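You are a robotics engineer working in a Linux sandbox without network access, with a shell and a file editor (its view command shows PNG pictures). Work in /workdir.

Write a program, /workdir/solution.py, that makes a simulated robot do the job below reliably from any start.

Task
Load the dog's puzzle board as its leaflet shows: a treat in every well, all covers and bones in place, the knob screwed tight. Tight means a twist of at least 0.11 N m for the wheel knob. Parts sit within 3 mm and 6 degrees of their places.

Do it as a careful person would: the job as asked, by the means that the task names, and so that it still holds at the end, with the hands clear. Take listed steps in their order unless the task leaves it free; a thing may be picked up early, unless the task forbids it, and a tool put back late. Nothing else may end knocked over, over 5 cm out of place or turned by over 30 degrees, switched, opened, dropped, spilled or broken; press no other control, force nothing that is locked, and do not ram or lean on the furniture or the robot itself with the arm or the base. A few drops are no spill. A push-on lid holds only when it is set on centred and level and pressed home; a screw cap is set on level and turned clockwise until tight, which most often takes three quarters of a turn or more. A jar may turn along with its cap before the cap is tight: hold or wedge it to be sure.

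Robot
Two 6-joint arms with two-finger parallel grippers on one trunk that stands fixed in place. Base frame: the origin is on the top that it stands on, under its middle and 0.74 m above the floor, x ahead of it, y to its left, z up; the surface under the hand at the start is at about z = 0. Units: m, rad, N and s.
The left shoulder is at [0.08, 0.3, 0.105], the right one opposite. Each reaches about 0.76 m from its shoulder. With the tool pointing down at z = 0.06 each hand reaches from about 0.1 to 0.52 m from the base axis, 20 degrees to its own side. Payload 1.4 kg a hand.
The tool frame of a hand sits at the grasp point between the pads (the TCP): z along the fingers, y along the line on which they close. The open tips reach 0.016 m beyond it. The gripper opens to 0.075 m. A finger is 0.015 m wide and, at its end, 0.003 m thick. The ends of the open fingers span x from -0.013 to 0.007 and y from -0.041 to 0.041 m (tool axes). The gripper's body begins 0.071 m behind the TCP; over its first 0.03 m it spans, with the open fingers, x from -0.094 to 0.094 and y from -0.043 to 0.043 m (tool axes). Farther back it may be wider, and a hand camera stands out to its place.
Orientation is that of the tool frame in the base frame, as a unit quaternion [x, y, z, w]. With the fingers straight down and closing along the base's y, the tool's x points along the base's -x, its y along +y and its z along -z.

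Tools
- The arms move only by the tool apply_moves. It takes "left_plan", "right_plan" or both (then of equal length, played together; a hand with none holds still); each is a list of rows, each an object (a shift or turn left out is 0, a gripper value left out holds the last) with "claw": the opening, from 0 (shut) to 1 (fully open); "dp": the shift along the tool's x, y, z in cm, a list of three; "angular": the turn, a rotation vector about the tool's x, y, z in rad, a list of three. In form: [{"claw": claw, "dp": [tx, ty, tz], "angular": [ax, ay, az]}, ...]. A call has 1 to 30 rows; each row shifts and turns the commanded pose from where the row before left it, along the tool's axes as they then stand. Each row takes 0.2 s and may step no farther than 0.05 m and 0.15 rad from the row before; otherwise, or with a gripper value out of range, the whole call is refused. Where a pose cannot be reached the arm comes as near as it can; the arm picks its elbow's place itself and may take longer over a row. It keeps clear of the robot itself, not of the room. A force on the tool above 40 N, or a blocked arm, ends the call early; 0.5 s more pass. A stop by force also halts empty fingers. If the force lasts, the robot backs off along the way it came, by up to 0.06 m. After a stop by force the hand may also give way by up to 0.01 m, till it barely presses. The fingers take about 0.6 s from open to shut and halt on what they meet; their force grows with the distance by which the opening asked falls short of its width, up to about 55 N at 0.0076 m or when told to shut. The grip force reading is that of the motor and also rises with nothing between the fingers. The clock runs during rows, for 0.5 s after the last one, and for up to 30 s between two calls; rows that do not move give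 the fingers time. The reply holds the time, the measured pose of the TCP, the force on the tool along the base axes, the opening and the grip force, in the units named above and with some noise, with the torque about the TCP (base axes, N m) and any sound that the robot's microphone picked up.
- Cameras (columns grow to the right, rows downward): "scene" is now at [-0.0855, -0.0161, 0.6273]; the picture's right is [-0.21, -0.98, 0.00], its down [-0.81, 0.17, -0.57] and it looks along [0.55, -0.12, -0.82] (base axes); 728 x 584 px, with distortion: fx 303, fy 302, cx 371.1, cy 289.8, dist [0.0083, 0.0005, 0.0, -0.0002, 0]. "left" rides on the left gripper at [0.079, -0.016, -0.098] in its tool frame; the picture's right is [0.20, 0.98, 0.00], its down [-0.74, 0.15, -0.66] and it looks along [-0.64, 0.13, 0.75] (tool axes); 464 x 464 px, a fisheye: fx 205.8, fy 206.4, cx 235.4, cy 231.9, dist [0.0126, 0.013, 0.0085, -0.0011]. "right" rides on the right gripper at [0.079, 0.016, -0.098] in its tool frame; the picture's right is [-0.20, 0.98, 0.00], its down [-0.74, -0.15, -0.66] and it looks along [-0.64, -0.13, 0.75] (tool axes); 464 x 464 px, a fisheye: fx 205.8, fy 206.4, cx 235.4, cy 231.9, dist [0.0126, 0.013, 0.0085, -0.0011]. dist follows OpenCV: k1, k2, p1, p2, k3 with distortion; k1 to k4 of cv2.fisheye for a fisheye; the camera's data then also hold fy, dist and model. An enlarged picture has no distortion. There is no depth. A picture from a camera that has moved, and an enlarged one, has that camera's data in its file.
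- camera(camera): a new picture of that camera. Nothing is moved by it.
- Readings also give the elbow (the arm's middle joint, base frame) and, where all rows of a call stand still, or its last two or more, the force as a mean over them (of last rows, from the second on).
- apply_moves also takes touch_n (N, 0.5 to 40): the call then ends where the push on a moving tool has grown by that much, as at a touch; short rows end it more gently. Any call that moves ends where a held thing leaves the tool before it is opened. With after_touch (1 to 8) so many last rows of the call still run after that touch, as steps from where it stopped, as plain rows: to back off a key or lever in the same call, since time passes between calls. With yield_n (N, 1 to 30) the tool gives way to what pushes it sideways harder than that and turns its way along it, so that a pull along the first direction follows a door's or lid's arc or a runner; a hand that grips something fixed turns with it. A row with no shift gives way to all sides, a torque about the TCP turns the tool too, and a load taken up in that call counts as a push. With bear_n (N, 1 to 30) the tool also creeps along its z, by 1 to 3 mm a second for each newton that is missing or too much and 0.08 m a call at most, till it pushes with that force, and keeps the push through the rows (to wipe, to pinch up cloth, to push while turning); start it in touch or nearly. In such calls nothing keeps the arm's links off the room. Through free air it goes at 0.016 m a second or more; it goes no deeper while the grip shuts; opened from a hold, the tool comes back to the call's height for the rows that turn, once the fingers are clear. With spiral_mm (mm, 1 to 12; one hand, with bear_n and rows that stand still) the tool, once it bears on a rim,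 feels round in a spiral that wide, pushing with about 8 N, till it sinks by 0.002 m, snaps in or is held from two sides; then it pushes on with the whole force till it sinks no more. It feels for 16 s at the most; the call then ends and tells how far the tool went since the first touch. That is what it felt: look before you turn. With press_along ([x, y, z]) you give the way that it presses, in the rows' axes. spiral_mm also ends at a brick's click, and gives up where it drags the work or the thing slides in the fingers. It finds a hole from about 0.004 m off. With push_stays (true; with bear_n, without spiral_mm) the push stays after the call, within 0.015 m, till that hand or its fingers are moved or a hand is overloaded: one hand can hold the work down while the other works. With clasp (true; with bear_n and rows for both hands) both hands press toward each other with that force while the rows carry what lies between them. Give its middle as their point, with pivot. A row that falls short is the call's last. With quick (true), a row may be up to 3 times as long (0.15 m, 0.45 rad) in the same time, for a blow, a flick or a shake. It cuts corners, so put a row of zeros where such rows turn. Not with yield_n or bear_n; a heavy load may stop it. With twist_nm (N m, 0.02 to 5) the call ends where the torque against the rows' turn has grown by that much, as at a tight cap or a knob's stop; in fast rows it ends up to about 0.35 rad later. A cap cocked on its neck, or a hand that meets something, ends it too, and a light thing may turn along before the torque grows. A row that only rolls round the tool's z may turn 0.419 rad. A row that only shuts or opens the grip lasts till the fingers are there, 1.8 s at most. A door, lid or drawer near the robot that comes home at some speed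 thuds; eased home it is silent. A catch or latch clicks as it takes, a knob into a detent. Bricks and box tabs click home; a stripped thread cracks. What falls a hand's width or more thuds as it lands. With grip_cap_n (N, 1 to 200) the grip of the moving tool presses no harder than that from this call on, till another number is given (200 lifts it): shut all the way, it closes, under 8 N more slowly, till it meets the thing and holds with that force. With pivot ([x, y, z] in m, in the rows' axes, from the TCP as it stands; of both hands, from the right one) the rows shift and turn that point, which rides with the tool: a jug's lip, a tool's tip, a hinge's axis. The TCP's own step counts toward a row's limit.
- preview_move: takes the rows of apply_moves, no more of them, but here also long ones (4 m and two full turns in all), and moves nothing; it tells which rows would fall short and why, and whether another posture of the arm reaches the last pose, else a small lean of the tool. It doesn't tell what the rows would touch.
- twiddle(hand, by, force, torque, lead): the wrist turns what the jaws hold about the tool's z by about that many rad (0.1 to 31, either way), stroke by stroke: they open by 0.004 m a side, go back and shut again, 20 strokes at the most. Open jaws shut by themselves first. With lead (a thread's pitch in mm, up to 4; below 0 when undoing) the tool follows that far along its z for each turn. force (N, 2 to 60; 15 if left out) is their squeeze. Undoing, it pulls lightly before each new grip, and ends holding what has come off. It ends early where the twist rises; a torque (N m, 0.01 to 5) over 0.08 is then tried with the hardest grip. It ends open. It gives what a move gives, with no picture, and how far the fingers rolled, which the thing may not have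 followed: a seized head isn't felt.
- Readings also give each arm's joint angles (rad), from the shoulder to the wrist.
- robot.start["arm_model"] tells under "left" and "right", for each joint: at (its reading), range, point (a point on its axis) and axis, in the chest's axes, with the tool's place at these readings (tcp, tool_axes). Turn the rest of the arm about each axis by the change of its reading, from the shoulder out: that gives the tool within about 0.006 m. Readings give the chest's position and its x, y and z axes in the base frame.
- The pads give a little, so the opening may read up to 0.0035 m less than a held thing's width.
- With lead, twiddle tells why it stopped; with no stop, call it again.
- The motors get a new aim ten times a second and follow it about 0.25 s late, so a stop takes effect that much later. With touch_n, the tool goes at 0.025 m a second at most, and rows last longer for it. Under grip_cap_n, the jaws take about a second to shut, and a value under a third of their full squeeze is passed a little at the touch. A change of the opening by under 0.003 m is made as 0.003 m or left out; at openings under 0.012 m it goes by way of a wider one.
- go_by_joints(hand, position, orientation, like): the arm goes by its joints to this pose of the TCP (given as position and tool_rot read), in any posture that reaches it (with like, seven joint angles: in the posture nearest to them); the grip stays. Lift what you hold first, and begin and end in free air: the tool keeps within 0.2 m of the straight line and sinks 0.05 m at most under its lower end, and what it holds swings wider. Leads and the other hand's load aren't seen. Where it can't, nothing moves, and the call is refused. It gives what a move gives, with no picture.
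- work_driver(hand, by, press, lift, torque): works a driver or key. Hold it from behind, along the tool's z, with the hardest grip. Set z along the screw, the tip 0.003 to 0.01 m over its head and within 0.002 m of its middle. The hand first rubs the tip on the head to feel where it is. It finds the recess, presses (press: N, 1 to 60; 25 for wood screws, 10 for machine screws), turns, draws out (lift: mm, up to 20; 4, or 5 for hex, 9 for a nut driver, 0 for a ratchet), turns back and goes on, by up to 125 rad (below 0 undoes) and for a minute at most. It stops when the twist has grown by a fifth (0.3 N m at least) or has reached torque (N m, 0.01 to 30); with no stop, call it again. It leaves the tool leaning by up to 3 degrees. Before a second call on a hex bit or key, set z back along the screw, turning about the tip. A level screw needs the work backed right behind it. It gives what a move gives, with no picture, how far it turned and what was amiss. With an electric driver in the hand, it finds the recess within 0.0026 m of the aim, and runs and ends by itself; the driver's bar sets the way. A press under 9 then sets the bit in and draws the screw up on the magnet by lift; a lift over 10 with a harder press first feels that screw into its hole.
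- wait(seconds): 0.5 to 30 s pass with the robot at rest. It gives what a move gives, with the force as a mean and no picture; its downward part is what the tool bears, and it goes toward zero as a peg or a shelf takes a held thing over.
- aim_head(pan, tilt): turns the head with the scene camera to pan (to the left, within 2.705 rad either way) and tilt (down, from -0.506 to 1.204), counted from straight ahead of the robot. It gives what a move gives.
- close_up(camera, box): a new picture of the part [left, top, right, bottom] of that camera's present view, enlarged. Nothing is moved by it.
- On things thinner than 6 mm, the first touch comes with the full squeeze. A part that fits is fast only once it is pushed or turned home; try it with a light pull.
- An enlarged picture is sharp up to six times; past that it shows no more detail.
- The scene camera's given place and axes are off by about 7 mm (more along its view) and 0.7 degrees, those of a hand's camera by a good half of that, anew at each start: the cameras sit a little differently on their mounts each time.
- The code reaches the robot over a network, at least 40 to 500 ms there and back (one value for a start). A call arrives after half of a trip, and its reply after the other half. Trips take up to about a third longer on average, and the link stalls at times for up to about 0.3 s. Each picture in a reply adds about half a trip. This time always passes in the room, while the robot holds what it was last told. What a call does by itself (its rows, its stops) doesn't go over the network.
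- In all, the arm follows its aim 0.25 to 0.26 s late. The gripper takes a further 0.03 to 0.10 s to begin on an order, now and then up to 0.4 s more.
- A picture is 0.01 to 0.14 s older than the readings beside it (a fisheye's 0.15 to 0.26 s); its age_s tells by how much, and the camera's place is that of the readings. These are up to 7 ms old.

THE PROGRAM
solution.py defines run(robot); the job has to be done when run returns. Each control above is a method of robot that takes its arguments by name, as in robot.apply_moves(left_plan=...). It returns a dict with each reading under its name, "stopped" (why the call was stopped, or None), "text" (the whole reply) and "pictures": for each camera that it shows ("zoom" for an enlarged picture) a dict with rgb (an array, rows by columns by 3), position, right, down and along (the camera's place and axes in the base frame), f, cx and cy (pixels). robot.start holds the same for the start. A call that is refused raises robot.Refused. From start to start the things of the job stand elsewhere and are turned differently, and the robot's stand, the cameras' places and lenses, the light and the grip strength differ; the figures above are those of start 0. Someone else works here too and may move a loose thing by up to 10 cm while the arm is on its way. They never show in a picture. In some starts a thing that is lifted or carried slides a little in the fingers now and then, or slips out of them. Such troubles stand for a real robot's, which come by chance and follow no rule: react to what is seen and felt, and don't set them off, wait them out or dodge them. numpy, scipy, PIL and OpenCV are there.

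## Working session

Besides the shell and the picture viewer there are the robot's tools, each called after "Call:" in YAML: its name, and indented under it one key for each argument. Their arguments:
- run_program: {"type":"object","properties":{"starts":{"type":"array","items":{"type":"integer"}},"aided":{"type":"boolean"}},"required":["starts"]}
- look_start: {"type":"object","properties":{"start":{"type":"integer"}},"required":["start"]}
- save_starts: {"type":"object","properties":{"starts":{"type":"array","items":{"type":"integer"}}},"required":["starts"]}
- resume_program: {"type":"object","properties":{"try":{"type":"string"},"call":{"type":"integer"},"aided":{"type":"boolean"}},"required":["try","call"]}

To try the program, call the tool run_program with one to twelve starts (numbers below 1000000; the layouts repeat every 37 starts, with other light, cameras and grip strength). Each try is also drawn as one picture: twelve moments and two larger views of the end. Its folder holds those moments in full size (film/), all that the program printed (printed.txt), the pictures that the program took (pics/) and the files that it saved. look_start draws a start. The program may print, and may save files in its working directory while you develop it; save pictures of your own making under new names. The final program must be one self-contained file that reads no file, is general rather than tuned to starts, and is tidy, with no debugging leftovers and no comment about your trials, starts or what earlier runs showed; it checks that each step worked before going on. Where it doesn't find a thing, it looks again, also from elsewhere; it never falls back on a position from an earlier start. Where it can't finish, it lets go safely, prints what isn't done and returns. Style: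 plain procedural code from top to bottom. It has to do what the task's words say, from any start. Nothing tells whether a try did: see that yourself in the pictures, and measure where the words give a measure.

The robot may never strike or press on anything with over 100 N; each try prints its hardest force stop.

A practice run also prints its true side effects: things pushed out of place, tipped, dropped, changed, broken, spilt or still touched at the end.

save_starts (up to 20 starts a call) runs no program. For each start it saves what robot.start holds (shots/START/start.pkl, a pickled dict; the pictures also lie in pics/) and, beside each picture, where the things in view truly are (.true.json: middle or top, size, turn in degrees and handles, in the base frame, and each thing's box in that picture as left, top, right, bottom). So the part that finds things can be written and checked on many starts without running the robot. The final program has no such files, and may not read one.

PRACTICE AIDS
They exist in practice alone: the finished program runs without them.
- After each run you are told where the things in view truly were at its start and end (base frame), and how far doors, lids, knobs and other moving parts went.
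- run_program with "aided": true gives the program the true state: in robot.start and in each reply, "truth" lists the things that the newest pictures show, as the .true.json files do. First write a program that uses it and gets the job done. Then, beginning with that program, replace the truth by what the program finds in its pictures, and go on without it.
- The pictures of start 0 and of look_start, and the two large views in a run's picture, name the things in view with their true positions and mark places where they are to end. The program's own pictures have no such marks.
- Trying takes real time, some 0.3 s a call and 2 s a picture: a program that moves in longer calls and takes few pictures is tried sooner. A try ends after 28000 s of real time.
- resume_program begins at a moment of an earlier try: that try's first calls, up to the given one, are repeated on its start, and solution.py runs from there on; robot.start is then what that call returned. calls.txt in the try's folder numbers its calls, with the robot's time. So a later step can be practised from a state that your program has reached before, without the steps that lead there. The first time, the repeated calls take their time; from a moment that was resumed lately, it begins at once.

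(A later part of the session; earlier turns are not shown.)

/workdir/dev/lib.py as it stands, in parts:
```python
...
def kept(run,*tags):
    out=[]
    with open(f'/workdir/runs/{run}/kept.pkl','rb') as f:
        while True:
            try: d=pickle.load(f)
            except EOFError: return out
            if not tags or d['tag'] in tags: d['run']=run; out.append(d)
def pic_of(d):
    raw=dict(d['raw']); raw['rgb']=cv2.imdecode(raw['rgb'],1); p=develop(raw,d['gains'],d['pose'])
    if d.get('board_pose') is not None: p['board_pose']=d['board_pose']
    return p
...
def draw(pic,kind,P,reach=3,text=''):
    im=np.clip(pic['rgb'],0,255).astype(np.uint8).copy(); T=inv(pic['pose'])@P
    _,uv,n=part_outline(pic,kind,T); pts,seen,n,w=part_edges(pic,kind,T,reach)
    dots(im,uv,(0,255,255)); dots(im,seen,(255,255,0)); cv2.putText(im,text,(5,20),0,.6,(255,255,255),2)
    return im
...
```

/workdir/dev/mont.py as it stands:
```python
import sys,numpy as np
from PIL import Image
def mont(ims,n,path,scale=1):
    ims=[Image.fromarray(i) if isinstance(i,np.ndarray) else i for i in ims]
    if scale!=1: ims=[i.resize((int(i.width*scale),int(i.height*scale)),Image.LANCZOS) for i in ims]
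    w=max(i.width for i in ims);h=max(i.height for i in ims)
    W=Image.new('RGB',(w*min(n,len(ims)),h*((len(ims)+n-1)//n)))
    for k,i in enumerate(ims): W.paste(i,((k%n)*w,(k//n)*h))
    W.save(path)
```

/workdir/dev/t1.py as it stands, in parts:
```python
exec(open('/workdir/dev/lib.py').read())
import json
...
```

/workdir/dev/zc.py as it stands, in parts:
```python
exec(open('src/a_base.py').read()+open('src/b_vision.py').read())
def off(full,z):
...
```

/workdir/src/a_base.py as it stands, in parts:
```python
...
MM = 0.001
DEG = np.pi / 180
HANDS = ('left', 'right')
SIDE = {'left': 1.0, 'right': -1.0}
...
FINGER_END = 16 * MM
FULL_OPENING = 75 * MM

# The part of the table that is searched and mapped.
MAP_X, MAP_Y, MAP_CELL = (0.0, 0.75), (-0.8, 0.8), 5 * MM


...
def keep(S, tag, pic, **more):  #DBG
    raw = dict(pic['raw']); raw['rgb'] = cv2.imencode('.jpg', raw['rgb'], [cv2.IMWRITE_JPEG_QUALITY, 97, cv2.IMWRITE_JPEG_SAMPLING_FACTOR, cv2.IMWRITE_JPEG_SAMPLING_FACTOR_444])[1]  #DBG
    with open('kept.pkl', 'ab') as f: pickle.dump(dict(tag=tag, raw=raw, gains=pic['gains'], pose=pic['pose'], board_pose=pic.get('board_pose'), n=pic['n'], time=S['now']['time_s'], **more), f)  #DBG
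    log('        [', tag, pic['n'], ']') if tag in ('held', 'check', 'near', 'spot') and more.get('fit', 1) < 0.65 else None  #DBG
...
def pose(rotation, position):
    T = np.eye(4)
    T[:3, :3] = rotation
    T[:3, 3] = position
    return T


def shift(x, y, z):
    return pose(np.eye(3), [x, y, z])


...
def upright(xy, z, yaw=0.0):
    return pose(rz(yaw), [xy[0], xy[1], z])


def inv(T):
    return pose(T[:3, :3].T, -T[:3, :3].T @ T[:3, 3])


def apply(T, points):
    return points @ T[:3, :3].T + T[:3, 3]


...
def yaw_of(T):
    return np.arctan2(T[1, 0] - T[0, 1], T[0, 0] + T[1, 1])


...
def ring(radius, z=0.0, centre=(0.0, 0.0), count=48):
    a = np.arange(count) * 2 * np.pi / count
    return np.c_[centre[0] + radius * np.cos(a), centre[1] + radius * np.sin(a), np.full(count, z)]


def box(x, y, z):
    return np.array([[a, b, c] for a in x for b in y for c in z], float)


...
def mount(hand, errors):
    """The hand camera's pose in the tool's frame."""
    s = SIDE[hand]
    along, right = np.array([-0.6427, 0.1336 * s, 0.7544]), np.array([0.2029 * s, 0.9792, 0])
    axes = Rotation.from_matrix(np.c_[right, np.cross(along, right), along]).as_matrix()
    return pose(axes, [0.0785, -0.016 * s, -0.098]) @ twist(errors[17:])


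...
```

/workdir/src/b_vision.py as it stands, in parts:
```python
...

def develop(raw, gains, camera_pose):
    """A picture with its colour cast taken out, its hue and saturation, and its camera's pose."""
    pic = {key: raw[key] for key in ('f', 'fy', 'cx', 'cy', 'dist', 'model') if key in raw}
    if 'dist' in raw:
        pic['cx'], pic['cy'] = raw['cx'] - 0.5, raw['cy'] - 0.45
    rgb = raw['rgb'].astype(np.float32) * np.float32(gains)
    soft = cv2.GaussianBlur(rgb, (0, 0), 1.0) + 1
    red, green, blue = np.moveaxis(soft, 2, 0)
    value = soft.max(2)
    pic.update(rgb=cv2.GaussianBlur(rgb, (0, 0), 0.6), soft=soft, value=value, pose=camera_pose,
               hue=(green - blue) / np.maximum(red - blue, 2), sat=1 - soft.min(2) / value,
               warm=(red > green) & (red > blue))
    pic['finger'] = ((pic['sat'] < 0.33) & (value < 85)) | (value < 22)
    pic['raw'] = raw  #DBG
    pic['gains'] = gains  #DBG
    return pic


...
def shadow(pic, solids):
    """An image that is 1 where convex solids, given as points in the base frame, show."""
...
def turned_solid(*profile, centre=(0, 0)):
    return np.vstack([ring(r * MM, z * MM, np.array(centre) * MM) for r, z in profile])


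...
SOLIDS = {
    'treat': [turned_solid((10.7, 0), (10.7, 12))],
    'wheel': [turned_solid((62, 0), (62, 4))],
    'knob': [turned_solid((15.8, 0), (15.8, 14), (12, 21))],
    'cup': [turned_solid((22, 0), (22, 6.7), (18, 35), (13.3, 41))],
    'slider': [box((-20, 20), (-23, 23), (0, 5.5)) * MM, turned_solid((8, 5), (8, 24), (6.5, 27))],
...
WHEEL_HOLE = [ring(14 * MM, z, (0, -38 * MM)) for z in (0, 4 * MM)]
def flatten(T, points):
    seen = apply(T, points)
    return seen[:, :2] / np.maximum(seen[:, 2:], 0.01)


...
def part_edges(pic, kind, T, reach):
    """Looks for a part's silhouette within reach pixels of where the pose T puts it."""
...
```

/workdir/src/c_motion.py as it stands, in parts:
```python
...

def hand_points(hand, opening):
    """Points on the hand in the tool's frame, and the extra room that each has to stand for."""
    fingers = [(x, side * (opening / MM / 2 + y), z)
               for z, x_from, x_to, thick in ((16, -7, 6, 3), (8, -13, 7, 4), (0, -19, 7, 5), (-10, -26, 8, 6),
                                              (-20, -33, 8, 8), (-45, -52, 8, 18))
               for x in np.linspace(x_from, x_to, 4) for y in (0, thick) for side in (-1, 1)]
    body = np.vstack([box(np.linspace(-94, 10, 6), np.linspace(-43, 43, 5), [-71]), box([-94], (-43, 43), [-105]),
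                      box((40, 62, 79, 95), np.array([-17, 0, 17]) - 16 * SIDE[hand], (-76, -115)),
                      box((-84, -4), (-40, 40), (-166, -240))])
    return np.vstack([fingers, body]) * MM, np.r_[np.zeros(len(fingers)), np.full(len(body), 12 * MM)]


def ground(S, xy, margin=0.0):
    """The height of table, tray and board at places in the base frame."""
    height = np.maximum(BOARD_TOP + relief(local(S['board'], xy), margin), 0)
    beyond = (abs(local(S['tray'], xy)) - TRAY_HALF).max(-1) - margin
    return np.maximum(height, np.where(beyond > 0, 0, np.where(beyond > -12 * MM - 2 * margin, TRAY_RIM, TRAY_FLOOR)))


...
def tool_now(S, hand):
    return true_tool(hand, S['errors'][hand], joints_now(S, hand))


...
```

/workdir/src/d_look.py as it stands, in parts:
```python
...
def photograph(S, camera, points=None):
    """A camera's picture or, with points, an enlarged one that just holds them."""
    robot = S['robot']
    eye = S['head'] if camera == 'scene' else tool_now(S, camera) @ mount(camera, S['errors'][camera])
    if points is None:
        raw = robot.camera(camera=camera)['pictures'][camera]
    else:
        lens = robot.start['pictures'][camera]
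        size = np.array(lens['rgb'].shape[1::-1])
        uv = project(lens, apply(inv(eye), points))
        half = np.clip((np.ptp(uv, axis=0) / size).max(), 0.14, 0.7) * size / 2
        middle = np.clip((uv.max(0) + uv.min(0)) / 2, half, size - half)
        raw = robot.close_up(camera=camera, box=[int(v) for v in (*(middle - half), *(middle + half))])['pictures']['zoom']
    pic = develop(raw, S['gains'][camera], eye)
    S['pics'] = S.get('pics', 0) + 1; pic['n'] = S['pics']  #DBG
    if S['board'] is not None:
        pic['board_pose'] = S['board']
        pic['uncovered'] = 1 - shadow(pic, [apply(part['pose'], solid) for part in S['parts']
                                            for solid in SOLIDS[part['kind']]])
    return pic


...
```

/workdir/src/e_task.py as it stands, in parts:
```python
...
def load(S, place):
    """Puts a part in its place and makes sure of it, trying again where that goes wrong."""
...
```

View /workdir/pics/show.png

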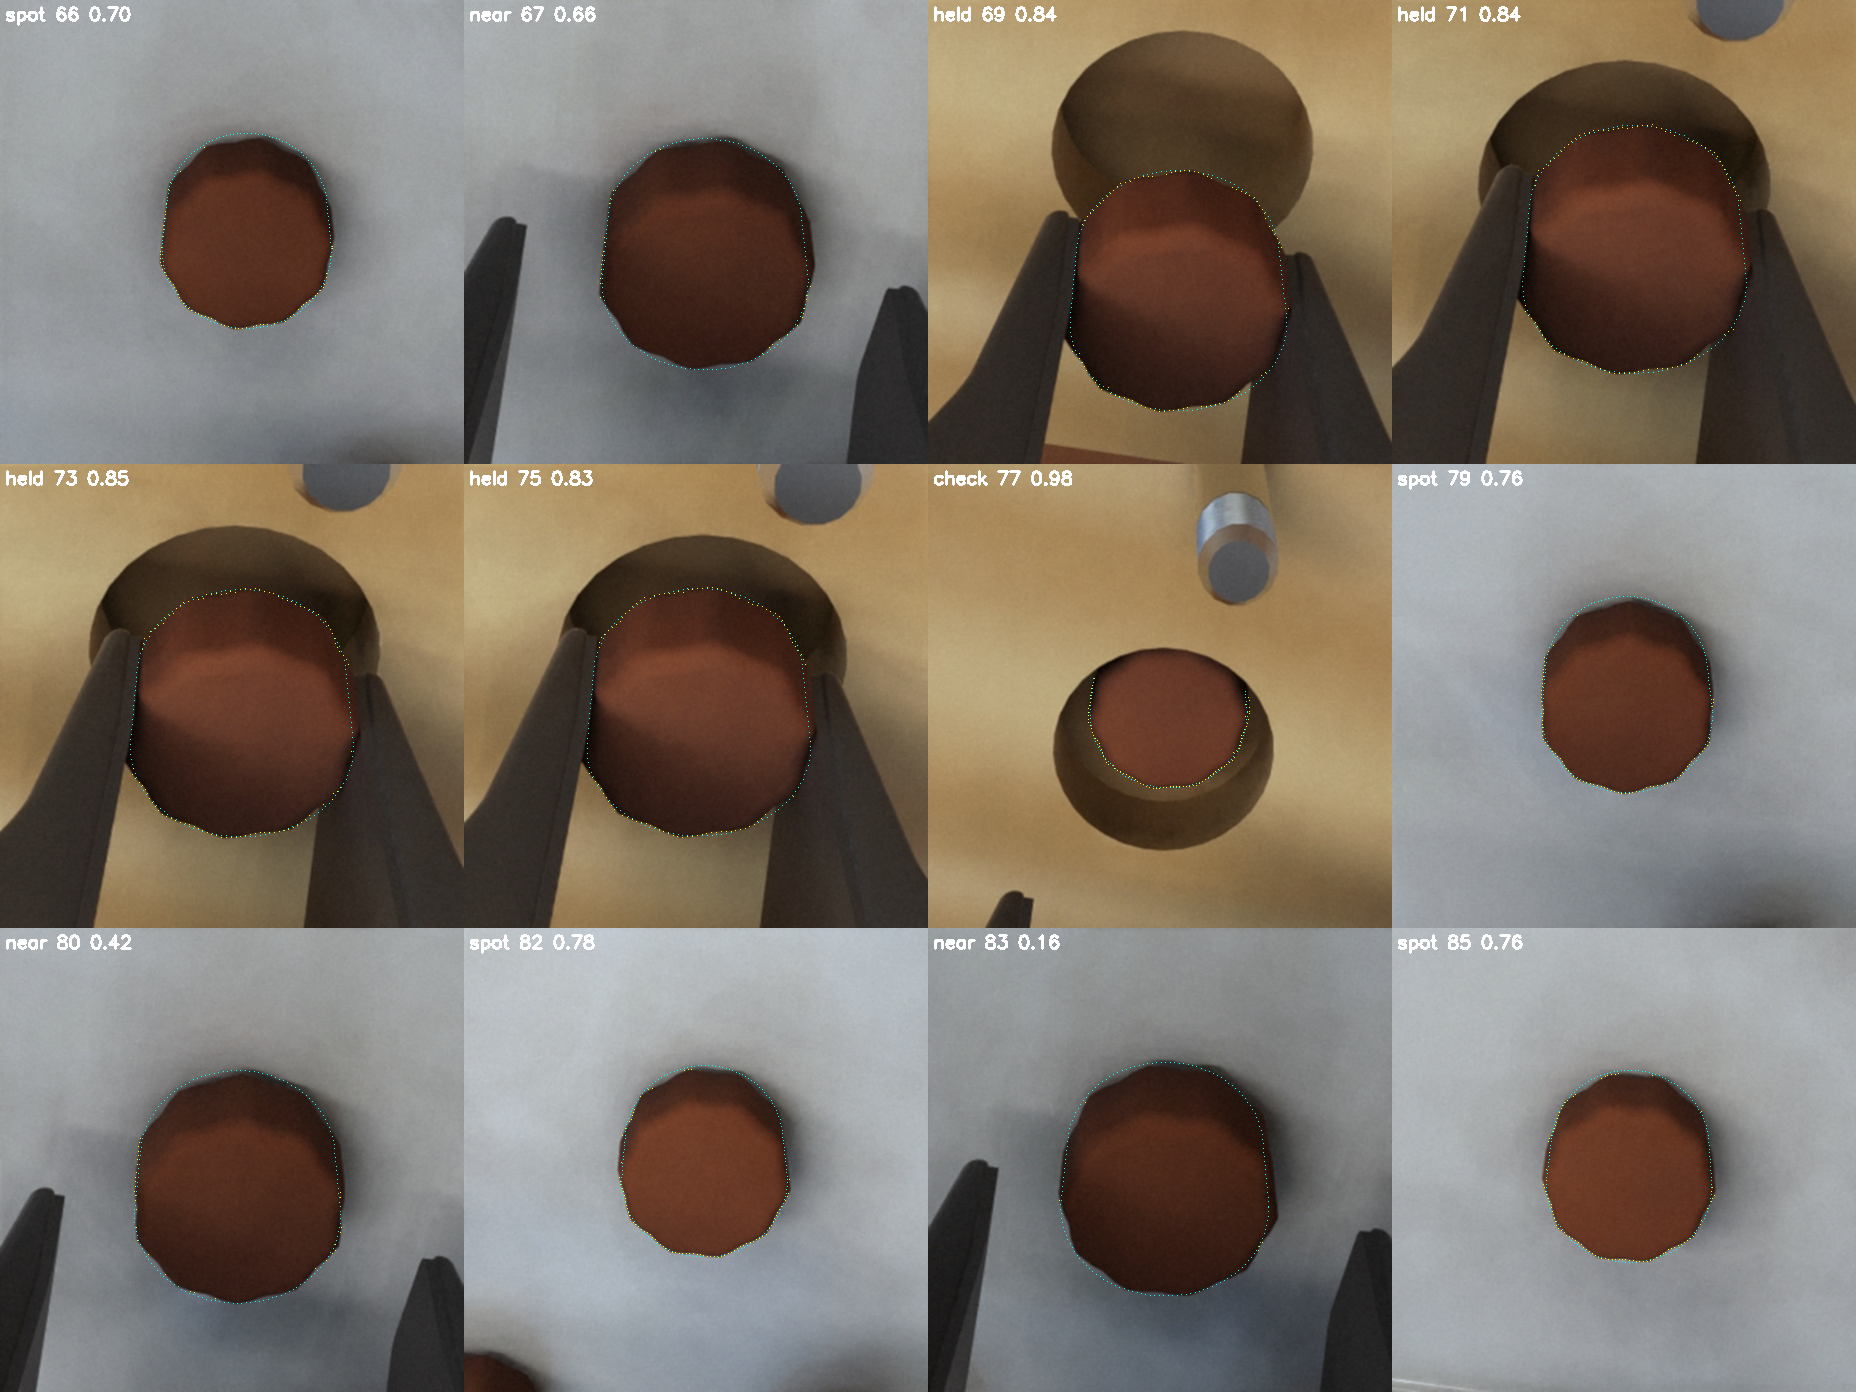

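```bash
cd /workdir && for s in 1 2; do echo == $s; sed -n '/^treat 1/,$p' runs/008_start$s/log.txt | grep -v "settle\|      miss\|\[ spot\|\[ near\|      board" | cut -c1-150 | head -75; done
```

```text
== 1
treat 1 time 143.6 calls 93
  plan left 0.0 tilt 0.0 from [305.91 304.71   2.43] via False
    travel left risk 22.12 height 0.06 in 0.0
    spot treat left [310.91 309.71] 4.0 fit 0.69 vs [0.6, 3.8, -5.2, 0.0]
    near look 0.35 [0.6  0.67 0.1 ] vs [1.2, 4.5, -5.1, 0.0]
treat 1 time 157.0 calls 99
  plan left 0.0 tilt 0.0 from [256.   223.99   1.99] via False
    travel left risk 0.0 height 0.08 in 0.0
    spot treat left [261.   226.99] 4.0 fit 0.72 vs [-0.9, 2.0, -3.6, 0.0]
    near look 0.33 [ 0.56  1.31 -0.63] vs [-0.3, 3.3, -4.3, 0.0]
treat 1 time 164.2 calls 105
  plan left 0.0 tilt 0.0 from [257.01 278.38   3.15] via False
    travel left risk 0.0 height 0.08 in 0.0
    spot treat left [262.01 283.38] 4.0 fit 0.8 vs [0.3, 4.0, -5.1, 0.0]
    near look 0.58 [ 0.52  0.09 -0.66] vs [0.9, 4.1, -5.8, 0.0]
    gripped 20.8 4.9 True
    travel left risk 0.0 height 0.09 in 0.0
      held 0.88 [-1.78  0.92  1.64 -0.11  0.96 -0.  ]
     miss [ 2.   -1.19 15.46 -0.44  0.72 -0.35]
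      held 0.9 [-0.54  0.08  0.68 -0.    1.04  0.  ]
     miss [ 0.08  0.46 -0.66  0.07  0.57  0.42]
     sunk [-1.64  0.02 -0.3 ] [2.4, -1.4, 0.4]
     check treat 1 0.57 [ 0.34 -4.8   0.46 -0.09 -0.15 -0.  ] vs [-2.7, 1.1, 0.6, 0.0]
        [ check 77 ]
treat 2 time 187.4 calls 127
  plan left 0.0 tilt 0.0 from [302.16 194.77   2.8 ] via False
    travel left risk 0.0 height 0.06 in 0.0
    spot treat left [307.16 197.77] 4.0 fit 0.68 vs [-1.1, 3.4, -3.3, 0.0]
    near look 0.44 [ 0.87  0.15 -1.37] vs [-0.2, 3.5, -4.7, 0.0]
treat 2 time 194.9 calls 133
  plan left 0.0 tilt 0.0 from [305.94 197.39   0.69] via False
    travel left risk 0.0 height 0.06 in 0.0
    spot treat left [306.94 198.39] 4.0 fit 0.73 vs [-0.3, 3.7, -4.7, 0.0]
    near look 0.47 [-0.47 -0.76  0.11] vs [-0.8, 2.9, -4.6, 0.0]
treat 2 time 201.4 calls 139
  plan left 0.33 tilt 8.0 from [259.14 226.01   0.37] via False
    travel left risk 0.0 height 0.08 in 0.0
    spot treat left [258.14 227.01] 4.0 fit 0.82 vs [-1.6, 3.8, -4.3, 0.0]
    near look 0.32 [-0.18 -0.12  0.15] vs [-1.7, 3.6, -4.1, 0.0]
treat 2 time 209.1 calls 145
  plan left inf tilt 0.0 from [310.6  308.83  -1.16] via False
UNFINISHED the treat is out of reach
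END 216.5 25.45
== 2
treat 1 time 162.1 calls 96
  plan left 0.0 tilt 0.0 from [364.08 331.59   2.94] via False
    travel left risk 10.78 height 0.06 in 0.0
    spot treat left [353.08 362.59] 4.0 fit 0.81 vs [-15.5, 14.6, -5.2, 0.0]
   MOVED treat [-11.61  31.04  -4.15]
  board from head 0.98
  survey board vs [-6.0, 8.2, 0.0, 2.5] tray [410. 355.] 90.0
    spot treat scene [414. 304.] 4.0 fit 0.83 vs [-15.5, 13.0, -2.0, 0.0]
    spot treat scene [416. 360.] 4.0 fit 0.71 vs [-19.2, 11.8, -0.1, 0.0]
    spot treat scene [462. 330.] 4.0 fit 0.68 vs [-17.8, 13.7, -0.0, 0.0]
    spot treat scene [352. 360.] 4.0 fit 0.8 vs [-18.0, 10.4, -1.7, 0.0]
    spot treat scene [418. 414.] 4.0 fit 0.69 vs [-21.5, 11.4, 0.2, 0.0]
    spot treat scene [464. 386.] 4.0 fit 0.71 vs [-19.5, 13.5, -0.2, 0.0]
    spot treat scene [370. 390.] 4.0 fit 0.85 vs [-20.4, 9.3, 0.7, 0.0]
    spot wheel scene [ 508.4 -198.6] 0.0 fit 0.78 vs [1.0, 16.6, 2.7, 2.9]
    spot knob scene [500. -60.] 0.0 fit 0.78 vs [-1.1, 15.9, -1.7, 0.0]
    spot cup scene [ 281.6 -184. ] 0.0 fit 0.94 vs [2.0, 8.9, 1.7, 0.0]
    spot cup scene [479.6  66.8] 0.0 fit 1.0 vs [-5.9, 16.2, 0.1, 0.0]
    spot slider scene [  81. -107.] 0.0 fit 0.67 vs [-1.7, 1.7, 2.3, 2.1]
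    spot slider scene [ 183. -260.] 0.0 fit 0.7 vs [4.8, 4.4, -0.9, 2.4]
    spot bone scene [ 364.  -276.4] 0.0 fit 0.91 vs [3.6, 12.6, 3.5, 2.5]
    spot bone scene [ 512.4 -329.6] 0.0 fit 0.94 vs [5.4, 17.9, 3.5, 1.8]
  survey found {'treat': 7, 'wheel': 1, 'knob': 1, 'cup': 2, 'slider': 2, 'bone': 2}
treat 1 time 181.2 calls 118
  plan left 0.0 tilt 0.0 from [411.49 302.98   1.96] via False
    travel left risk 10.13 height 0.06 in 0.5
    spot treat left [414.49 303.98] 4.0 fit 0.78 vs [-13.5, 14.6, -3.6, 0.0]
    near look 0.67 [ 0.53  1.4  -0.29] vs [-13.0, 16.0, -3.9, 0.0]
    gripped 20.8 3.6 True
    travel left risk 0.0 height 0.1 in 0.0
      held 0.77 [-1.36  1.33  1.45  0.07  0.28  0.  ]
     miss [ 5.7  -0.55 15.93 -0.22 -0.17 -0.01]
      held 0.83 [-0.35  0.19  0.54  0.13  0.13  0.  ]
     miss [-0.33 -0.15 -1.09  0.07  0.33 -0.07]
     sunk [-0.76 -0.14 -0.43] [0.3, -1.1, 0.3]
     check treat 1 0.88 [-1.72  4.09  0.09 -0.25  0.04 -0.  ] vs [-3.5, 5.0, -3.1, 0.0]
treat 2 time 216.8 calls 139
  plan left 0.0 tilt 0.0 from [411.77 356.77   3.91] via False
    travel left risk 0.0 height 0.1 in 0.0
    spot treat left [418.77 359.77] 4.0 fit 0.81 vs [-14.0, 15.1, -3.7, 0.0]
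    near look 0.61 [-0.42  1.09 -0.35] vs [-14.4, 16.2, -4.1, 0.0]
    gripped 20.1 5.8 True
    travel left risk 0.0 height 0.09 in 0.0
      held 0.82 [-1.52  1.46  1.19  0.07  0.43  0.  ]
     miss [ 1.72  3.02 16.85  0.22  0.53  0.06]
      held 0.84 [-0.46  0.06  0.64 -0.07  0.59 -0.  ]
     miss [ 0.33  0.27 -1.88  0.05  0.51  0.03]
      held 0.88 [-0.17  0.05  0.18 -0.05  0.4  -0.  ]
     miss [ 1.03  0.33 -0.69  0.22  0.61  0.08]
     sunk [-0.72  0.32 -1.21] [1.4, -2.5, -0.2]
     check treat 2 0.88 [-2.33  3.92  0.25 -0.21  0.16 -0.  ] vs [-0.0, 6.7, -2.6, 0.0]
treat 3 time 253.7 calls 167
  plan left 0.0 tilt 0.0 from [458.25 327.74   3.99] via False
    travel left risk 0.16 height 0.06 in 0.0
    spot treat left [465.25 330.74] 4.0 fit 0.77 vs [-11.7, 17.5, -4.6, 0.0]
    near look 0.68 [ 0.63  0.8  -0.79] vs [-11.0, 18.3, -5.4, 0.0]
    gripped 20.1 8.1 True
    travel left risk 0.0 height 0.09 in 0.0
      held 0.96 [-1.32  1.5   0.64 -0.02  0.55  0.  ]
     miss [ 4.89  0.14 14.71  0.4   0.59  0.2 ]
      held 0.94 [-0.19  0.01  0.15 -0.11  0.78 -0.  ]
     miss [ 0.74  0.06  0.23  0.01  0.56 -0.08]
     sunk [ 0.44  0.56 -3.5 ] [-0.7, -0.1, 0.1]
     check treat 3 0.94 [-1.57  2.76  0.16 -0.17  0.11 -0.  ] vs [-4.0, 7.2, -2.8, 0.0]
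treat 4 time 285.6 calls 190
  plan left 0.5 tilt 0.0 from [413.52 411.42   4.19] via False
    travel left risk 0.0 height 0.08 in 0.0
    spot treat left [420.52 416.42] 4.0 fit 0.75 vs [-15.6, 16.0, -4.5, 0.0]
    near look 0.65 [-0.32  0.55 -0.14] vs [-15.9, 16.6, -4.6, 0.0]
    gripped 20.1 7.6 True
    travel left risk 0.0 height 0.09 in 0.0
      held 0.83 [-0.55  1.43  0.83  0.1   0.24  0.  ]
     miss [ 4.08  2.42 12.99  0.13  0.06 -0.07]
      held 0.86 [-0.2   0.09  0.3   0.18  0.42  0.  ]
     miss [-0.04 -1.37 -0.86 -0.3   0.25 -0.24]
```

```bash
cd /workdir && cat dev/shape2.py; tail -5 runs/008_start0/calls.txt | cut -c1-300; ls runs/008_start0 runs/008_start0/film
```

```text
exec(open('dev/shape.py').read().split("if __name__")[0])
D=pickle.load(open('runs/005_start0/data.pkl','rb'))
gains={d['hand']:cast_gains(d['pic']) for d in D['fing']}
models={
 'treat':([11,1.0],lambda p:[turned_solid((p[0],0),(p[0],12))],[5,.01]),
 'knob':([16,15,13.5,0.0],lambda p:[turned_solid((p[0],p[3]),(p[0],p[1]),(p[2],21))],[.05,5,5,.01]),
 'cup':([22,7,18,36,14],lambda p:[turned_solid((22,0),(p[0],p[1]),(p[2],p[3]),(p[4],41))],[1,5,5,5,5]),
 'slider':([5.5,20,23,8,24,6.5],lambda p:[box((-p[1],p[1]),(-p[2],p[2]),(0,p[0]))*MM,turned_solid((p[3],5),(p[3],p[4]),(p[5],27))],[3,.3,.1,1,1,1]),
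 'bone':([10,9.5,20.8,8.8,9],lambda p:[turned_solid((p[0],0),(p[0],p[2]),(p[3],22),centre=(x,y)) for x in (-p[1],p[1]) for y in (-25.5+p[0],25.5-p[0])]+[box((-p[4],p[4]),(-15,15),(0,22))*MM],[1,1,1,1,3]),
 'wheel':([5,14.5,38],lambda p:[turned_solid((62,0),(62,p[0]))],[3,1,1]),
}
def sd(hullpts,x):
    c=hullpts[cv2.convexHull(np.float32(hullpts),returnPoints=False)[:,0]]
    s=np.roll(c,-1,0)-c; s/=np.hypot(*s.T)[:,None]+1e-12; t=x[:,None]-c[None]
    return -(s[:,0]*t[...,1]-s[:,1]*t[...,0]).min(1)
ims=[]
for kind,(p0,make,sig) in models.items():
    p=np.array(p0,float); views=[]
    for d in D['data']:
        if d['t']['name'].split()[-1]!=kind: continue
        z=d['t']['foot_top_z'][0]; c=d['t']['centre']
        full=develop(d['pic'],gains[d['hand']],given_pose(d['pic']))
        sp=spot_parts(full,kind,z,(c[0]-.15,c[0]+.15),(c[1]-.15,c[1]+.15)); sp.sort(key=lambda p:np.hypot(*(p-c[:2])))
        pic=develop(d['zoom'],gains[d['hand']],given_pose(d['pic']))
        P,q=fit_standing(pic,kind,sp[0],z,z_spread=.02); views.append([pic,P])
    for it in range(3):
        SOLIDS[kind]=make(p)
        if kind=='wheel': WHEEL_HOLE[:]=[ring(p[1]*MM,z,(0,-p[2]*MM)) for z in (0,p[0]*MM)]
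        obs=[]
        for pic,P in views:
            _,seen,_,_=part_edges(pic,kind,inv(pic['pose'])@P,8 if it<2 else 4)
            obs.append((seen-[pic['cx'],pic['cy']])/pic['f'])
        n=len(p)
        def res(x):
            r=[(x[:n]-p0)/sig*.3]; sol=make(x[:n])
            for k,(pic,P) in enumerate(views):
                v=x[n+6*k:n+6*k+6]; Q=P@twist(v*MM*[1,1,1,17,17,17]); T=inv(pic['pose'])@Q
                d=np.min([sd(flatten(T,s),obs[k]) for s in sol],0)
                if kind=='wheel':
                    h=np.max([sd(flatten(T,ring(x[1]*MM,z,(0,-x[2]*MM))),obs[k]) for z in (0,x[0]*MM)],0); d=np.where(abs(h)<abs(d),h,d)
                r+= [d*np.linalg.norm(T[:3,3])*1000, Q[:2,2]/DEG*.05, v[5:]*.01]
            return np.concatenate(r)
        o=least_squares(res,np.r_[p,np.zeros(6*len(views))],loss='soft_l1',f_scale=.15,diff_step=None,max_nfev=40)
        p=o.x[:n]
        for k,v in enumerate(views): v[1]=v[1]@twist(o.x[n+6*k:n+6*k+6]*MM*[1,1,1,17,17,17])
    print(kind,p,'mad',np.median(abs(o.fun)).round(3),[round(v[1][2,3]*1000,1) for v in views],[round(lean_of(v[1])/DEG,1) for v in views])
    ims+=[draw(v[0],kind,v[1]) for v in views[:2]]
mont(ims,4,'/tmp/a.png',1)
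202 294.0 s apply_moves
203 294.2 s camera
204 294.5 s close_up
205 302.1 s apply_moves
206 305.4 s apply_moves
runs/008_start0:
calls.txt
film
film.png
kept.pkl
log.txt
pics
printed.txt
solution.py

runs/008_start0/film:
00_0s.png
01_11s.png
02_24s.png
03_50s.png
04_81s.png
05_94s.png
06_126s.png
07_143s.png
08_174s.png
09_215s.png
10_254s.png
11_306s.png
```

```bash
cd /workdir && python - <<'EOF'
import re
p='src/c_motion.py'; s=open(p).read()
old=s[s.index('def hand_points'):s.index('def ground')]
new='''def finger(side, opening):
    """Points on a finger in the tool's frame."""
    return np.array([(x, side * (opening / MM / 2 + y), z) for z, x_from, x_to, thick in FINGER
                     for x in np.linspace(x_from, x_to, 4) for y in (0, thick)]) * MM


def hand_points(hand, opening):
    """Points on the hand in the tool's frame, and the extra room that each has to stand for."""
    fingers = np.vstack([finger(side, opening) for side in (-1, 1)])
    body = np.vstack([box(np.linspace(-94, 10, 6), np.linspace(-43, 43, 5), [-71]), box([-94], (-43, 43), [-105]),
                      box((40, 62, 79, 95), np.array([-17, 0, 17]) - 16 * SIDE[hand], (-76, -115)),
                      box((-84, -4), (-40, 40), (-166, -240))]) * MM
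    return np.vstack([fingers, body]), np.r_[np.zeros(len(fingers)), np.full(len(body), 12 * MM)]


'''
s=s.replace(old,new); open(p,'w').write(s)
p='src/a_base.py'; s=open(p).read()
s=s.replace('''FULL_OPENING = 75 * MM
''','''FULL_OPENING = 75 * MM

# A finger's sections in mm: z, from x, to x, thickness.
FINGER = ((16, -7, 6, 3), (8, -13, 7, 4), (0, -19, 7, 5), (-10, -26, 8, 6), (-20, -33, 8, 8), (-45, -52, 8, 18))
''')
s=s.replace("board_pose=pic.get('board_pose'), n=","board_pose=pic.get('board_pose'), near_fingers=pic.get('near_fingers'), hand=pic.get('hand'), opening=pic.get('opening'), tool=pic.get('tool'), n=")
open(p,'w').write(s)
p='src/b_vision.py'; s=open(p).read()
s=s.replace('''def develop(raw, gains, camera_pose):
    """A picture with its colour cast taken out, its hue and saturation, and its camera's pose."""''','''def develop(raw, gains, camera_pose, fingers=()):
    """A picture with its colour cast taken out, its hue and saturation, its camera's pose, and where fingers show."""''')
s=s.replace('''    pic['finger'] = ((pic['sat'] < 0.33) & (value < 85)) | (value < 22)
''','''    pic['finger'] = (((pic['sat'] < 0.33) & (value < 85)) | (value < 22)) & (shadow(pic, fingers) > 0)
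    pic['near_fingers'] = fingers  #DBG
''')
open(p,'w').write(s)
p='src/d_look.py'; s=open(p).read()
s=s.replace('''    eye = S['head'] if camera == 'scene' else tool_now(S, camera) @ mount(camera, S['errors'][camera])
''','''    eye, fingers = S.get('head'), []
    if camera in HANDS:
        tool = tool_now(S, camera)
        eye = tool @ mount(camera, S['errors'][camera])
        leeway = box((-3, 3), (-3, 3), (-3, 3))[:, None] * MM
        fingers = [apply(tool, (finger(side, S['now'][camera + '_grip_width']) + leeway).reshape(-1, 3)) for side in (-1, 1)]
''')
s=s.replace('''    pic = develop(raw, S['gains'][camera], eye)
''','''    pic = develop(raw, S['gains'][camera], eye, fingers)
    if fingers: pic.update(hand=camera, opening=S['now'][camera + '_grip_width'], tool=tool)  #DBG
''')
open(p,'w').write(s)
p='dev/lib.py'; s=open(p).read()
s=s.replace("p=develop(raw,d['gains'],d['pose'])","p=develop(raw,d['gains'],d['pose'],d.get('near_fingers') or ())")
open(p,'w').write(s)
EOF
cat > dev/shape3.py <<'EOF'
# fit part shapes from (spot, near) pairs
import sys; sys.path.insert(0,'/workdir/dev')
from lib import *
models={
 'treat':([10,10.8,1,11,10],lambda p:[turned_solid((p[0],0),(p[1],p[2]),(p[1],p[3]),(p[4],12))],[2,.3,2,2,2]),
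 'knob':([15.8,15.8,1,14,12],lambda p:[turned_solid((p[0],0),(p[1],p[2]),(p[1],p[3]),(p[4],21))],[2,1,2,5,5]),
 'cup':([22,6.7,18,35,13.3],lambda p:[turned_solid((22,0),(p[0],p[1]),(p[2],p[3]),(p[4],41))],[1,5,5,5,5]),
 'slider':([5.5,20,23,8,24,6.5],lambda p:[box((-p[1],p[1]),(-p[2],p[2]),(0,p[0]))*MM,turned_solid((p[3],5),(p[3],p[4]),(p[5],27))],[3,.3,.1,1,1,1]),
 'bone':([10.45,9,19,7.8,8.2,15],lambda p:[turned_solid((p[0],0),(p[0],p[2]),(p[3],22),centre=(x,y)) for x in (-p[1],p[1]) for y in (-p[5],p[5])]+[box((-p[4],p[4]),(-15,15),(0,21))*MM],[1,1,1,1,3,1]),
 'wheel':([4,14,38,62],lambda p:[turned_solid((p[3],0),(p[3],p[0]))],[3,1,1,.3]),
}
def sd(hullpts,x):
    c=hullpts[cv2.convexHull(np.float32(hullpts),returnPoints=False)[:,0]]
    s=np.roll(c,-1,0)-c; s/=np.hypot(*s.T)[:,None]+1e-12; t=x[:,None]-c[None]
    return -(s[:,0]*t[...,1]-s[:,1]*t[...,0]).min(1)
kind=sys.argv[1]; p0,make,sig=models[kind]; p=np.array(p0,float)
pairs=[]
for run in sys.argv[2:]:
    D=[d for d in kept(run,'spot','near') if d['kind']==kind]
    for a,b in zip(D,D[1:]):
        if a['tag']=='spot' and b['tag']=='near' and b['n']-a['n']<=2: pairs.append([[pic_of(a),pic_of(b)],b['T']])
pairs=pairs[:16]; n=len(p); print(len(pairs))
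for it in range(3):
    SOLIDS[kind]=make(p)
    if kind=='wheel': WHEEL_HOLE[:]=[ring(p[1]*MM,z,(0,-p[2]*MM)) for z in (0,p[0]*MM)]
    obs=[[(part_edges(pic,kind,inv(pic['pose'])@P,[16,8,6][it])[1][::2]-[pic['cx'],pic['cy']])/pic['f'] for pic in pics] for pics,P in pairs]
    m=6
    def one(x,k):
        pics,P=pairs[k]; sol=make(x[:n]); v=x[n+m*k:n+m*k+m]; r=[]
        Q=upright(P[:2,3]+v[:2]*MM,P[2,3]+v[2]*MM,yaw_of(P)+v[3]*DEG)
        for j,pic in enumerate(pics):
            T=shift(*(np.r_[v[4:6],0]*MM*j))@inv(pic['pose'])@Q
            d=np.min([sd(flatten(T,s),obs[k][j]) for s in sol],0)
            if kind=='wheel':
                h=np.max([sd(flatten(T,ring(x[1]*MM,z,(0,-x[2]*MM))),obs[k][j]) for z in (0,x[0]*MM)],0); d=np.where(abs(h)<abs(d),h,d)
            r.append(d*np.linalg.norm(T[:3,3])*1000)
        return np.concatenate(r+[v[3:4]*.01,v[4:6]*2.0])
    def res(x): return np.concatenate([(x[:n]-p0)/sig*.3]+[one(x,k) for k in range(len(pairs))])
    x0=np.r_[p,np.zeros(m*len(pairs))]
    sp=np.zeros((len(res(x0)),len(x0))); sp[:,:n]=1; at=n
    for k in range(len(pairs)): l=len(one(x0,k)); sp[at:at+l,n+m*k:n+m*k+m]=1; at+=l
    o=least_squares(res,x0,loss='soft_l1',f_scale=.2,max_nfev=30,jac_sparsity=sp)
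    p=o.x[:n]
    for k,pr in enumerate(pairs): v=o.x[n+m*k:n+m*k+m]; P=pr[1]; pr[1]=upright(P[:2,3]+v[:2]*MM,P[2,3]+v[2]*MM,yaw_of(P)+v[3]*DEG)
    print(kind,p,'mad',np.median(abs(o.fun)).round(3),[float(round(v[1][2,3]*1000,1)) for v in pairs]); print(o.x[n:].reshape(-1,m)[:,4:].T)
SOLIDS[kind]=make(p)
mont([draw(pic,kind,P) for pics,P in pairs[:4] for pic in pics],4,'/workdir/pics/show.png')
EOF
time python dev/shape3.py treat 008_start0 008_start1 008_start2
```

```text
16
treat [10.49 10.69  2.23  8.88  8.62] mad 0.152 [6.1, 6.2, 6.5, 6.1, 6.5, 6.3, 6.4, 5.8, 5.4, 5.6, 5.5, 5.4, 5.3, 7.0, 7.9, 7.3]
[[ 0.44  0.24  0.11 -0.25  0.1   0.03 -0.2   1.07  1.33  0.09  0.02 -0.56  0.12  1.32  1.38  0.88]
 [ 0.06  0.24 -0.35 -0.28  0.13 -0.31 -0.52  0.11 -0.03 -0.46 -0.42 -0.68 -0.06 -0.03 -1.09 -0.17]]
treat [10.49 10.69  1.99  8.94  8.6 ] mad 0.15 [5.9, 6.1, 6.4, 6.0, 6.5, 6.1, 6.3, 5.5, 5.3, 5.5, 5.4, 5.2, 5.1, 6.9, 7.7, 7.2]
[[ 0.44  0.25  0.11 -0.24  0.1   0.03 -0.19  0.78  0.89  0.09  0.02 -0.49  0.12  0.94  0.57  0.76]
 [ 0.08  0.25 -0.32 -0.26  0.15 -0.31 -0.47  0.11 -0.02 -0.43 -0.39 -0.54 -0.05 -0.02 -0.41 -0.13]]
treat [10.51 10.7   2.07  8.91  8.6 ] mad 0.15 [5.8, 6.0, 6.2, 5.9, 6.3, 6.0, 6.2, 5.5, 5.1, 5.4, 5.3, 5.0, 4.9, 6.7, 7.7, 7.1]
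[[ 0.43  0.24  0.09 -0.24  0.09  0.03 -0.15  0.64  0.65  0.07  0.03 -0.42  0.12  0.82  0.43  0.57]
 [ 0.09  0.26 -0.28 -0.24  0.17 -0.29 -0.39  0.08 -0.01 -0.39 -0.37 -0.42 -0.04 -0.03 -0.3  -0.06]]
real	0m7.382s
user	0m7.305s
sys	0m0.232s
```

```bash
cd /workdir && python - <<'EOF'
import json,glob
d=json.load(open(sorted(glob.glob('shots/0/pics/*scene*.true.json'))[0]))
for t in (d if isinstance(d,list) else d.get('things',d)):
    print(json.dumps(t)[:400])
EOF
grep -n "STOPPED\|TEXT" runs/008_start*/log.txt | cut -c1-250
```

```text
{"name": "puzzle board", "centre": [0.36, -0.04, 0.033], "size": [0.33, 0.17, 0.067], "yaw": -90.0, "tilt": 0, "foot_top_z": [0.0, 0.067], "box": [268, 243, 416, 328]}
{"name": "dog treat", "centre": [0.381, 0.206, 0.01], "size": [0.022, 0.022, 0.012], "yaw": -89.0, "tilt": 0, "foot_top_z": [0.004, 0.016], "box": [231, 289, 242, 299]}
{"name": "dog treat", "centre": [0.428, 0.235, 0.01], "size": [0.022, 0.022, 0.012], "yaw": -66.0, "tilt": 0, "foot_top_z": [0.004, 0.016], "box": [220, 275, 230, 285]}
{"name": "dog treat", "centre": [0.427, 0.29, 0.01], "size": [0.022, 0.022, 0.012], "yaw": -43.0, "tilt": 0, "foot_top_z": [0.004, 0.016], "box": [196, 279, 207, 289]}
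{"name": "dog treat", "centre": [0.379, 0.316, 0.01], "size": [0.022, 0.022, 0.012], "yaw": -20.0, "tilt": 0, "foot_top_z": [0.004, 0.016], "box": [181, 298, 194, 308]}
{"name": "dog treat", "centre": [0.332, 0.288, 0.01], "size": [0.022, 0.022, 0.012], "yaw": 3.0, "tilt": 0, "foot_top_z": [0.004, 0.016], "box": [192, 312, 204, 323]}
{"name": "dog treat", "centre": [0.333, 0.233, 0.01], "size": [0.022, 0.022, 0.012], "yaw": 26.0, "tilt": 0, "foot_top_z": [0.004, 0.016], "box": [218, 308, 229, 318]}
{"name": "dog treat", "centre": [0.38, 0.261, 0.01], "size": [0.022, 0.022, 0.012], "yaw": 49.0, "tilt": 0, "foot_top_z": [0.004, 0.016], "box": [207, 293, 218, 303]}
{"name": "puzzle wheel", "centre": [0.487, -0.388, 0.011], "size": [0.124, 0.124, 0.022], "yaw": -97.0, "tilt": 0, "foot_top_z": [0.0, 0.022], "box": [432, 214, 476, 247]}
{"name": "hiding cup", "centre": [0.445, -0.269, 0.021], "size": [0.044, 0.044, 0.041], "yaw": 136.0, "tilt": 0, "foot_top_z": [0.0, 0.041], "box": [411, 233, 427, 254]}
{"name": "hiding cup", "centre": [0.508, 0.014, 0.021], "size": [0.044, 0.044, 0.041], "yaw": -22.0, "tilt": 0, "foot_top_z": [0.0, 0.041], "box": [304, 232, 321, 252]}
{"name": "puzzle slider", "centre": [0.34, -0.298, 0.014], "size": [0.04, 0.046, 0.027], "yaw": 112.0, "tilt": 0, "foot_top_z": [0.0, 0.027], "box": [430, 266, 454, 285]}
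{"name": "locking bone", "centre": [0.224, -0.284, 0.011], "size": [0.039, 0.051, 0.022], "yaw": -40.0, "tilt": 0, "foot_top_z": [0.0, 0.022], "box": [441, 302, 467, 325]}
{"name": "puzzle slider", "centre": [0.516, -0.09, 0.014], "size": [0.04, 0.046, 0.027], "yaw": -35.0, "tilt": 0, "foot_top_z": [0.0, 0.027], "box": [340, 230, 360, 246]}
{"name": "locking bone", "centre": [0.332, -0.423, 0.011], "size": [0.039, 0.051, 0.022], "yaw": 83.0, "tilt": 0, "foot_top_z": [0.0, 0.022], "box": [479, 258, 499, 279]}
{"name": "wheel knob", "centre": [0.127, -0.138, 0.011], "size": [0.032, 0.032, 0.021], "yaw": -36.0, "tilt": 0, "foot_top_z": [0.0, 0.021], "box": [396, 357, 412, 374]}
runs/008_start0/log.txt:239:   STOPPED apply_moves 302.1 stopped in row 24 (left hand): the arm was blocked (forearm on something outside); the commanded pose is now the measured one
```

View /workdir/runs/008_start0/film.png

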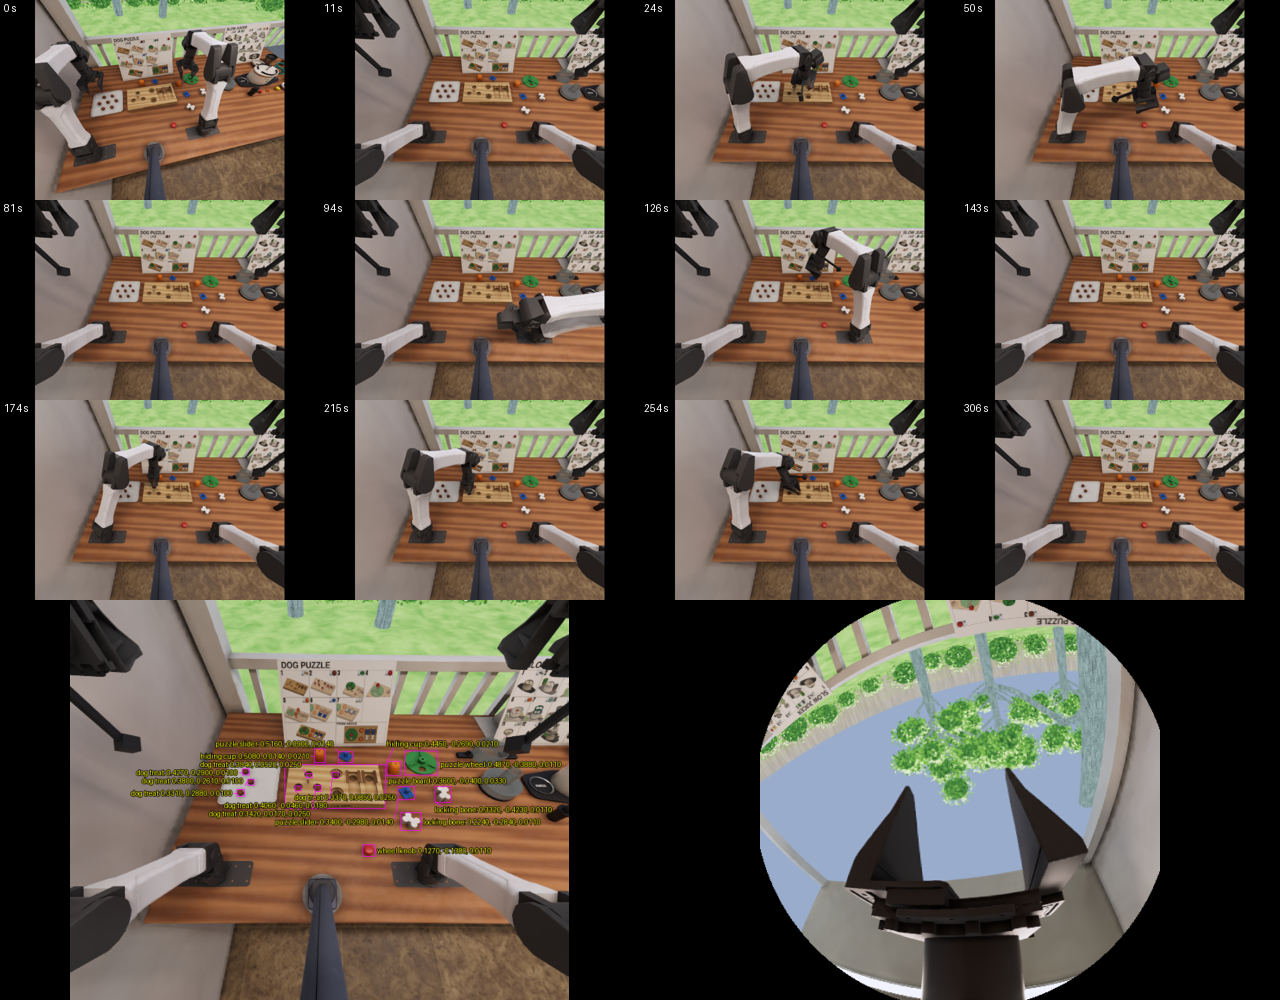

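```bash
cd /workdir && python - <<'EOF'
import sys; sys.path.insert(0,'dev')
from lib import *
from PIL import Image
ims=[np.array(Image.open(sorted(glob.glob(f'shots/{k}/pics/*scene.png'))[0]).convert('RGB')) for k in range(20)]
mont(ims,5,'pics/show.png',0.53)
EOF
```

```text
(no output)
```

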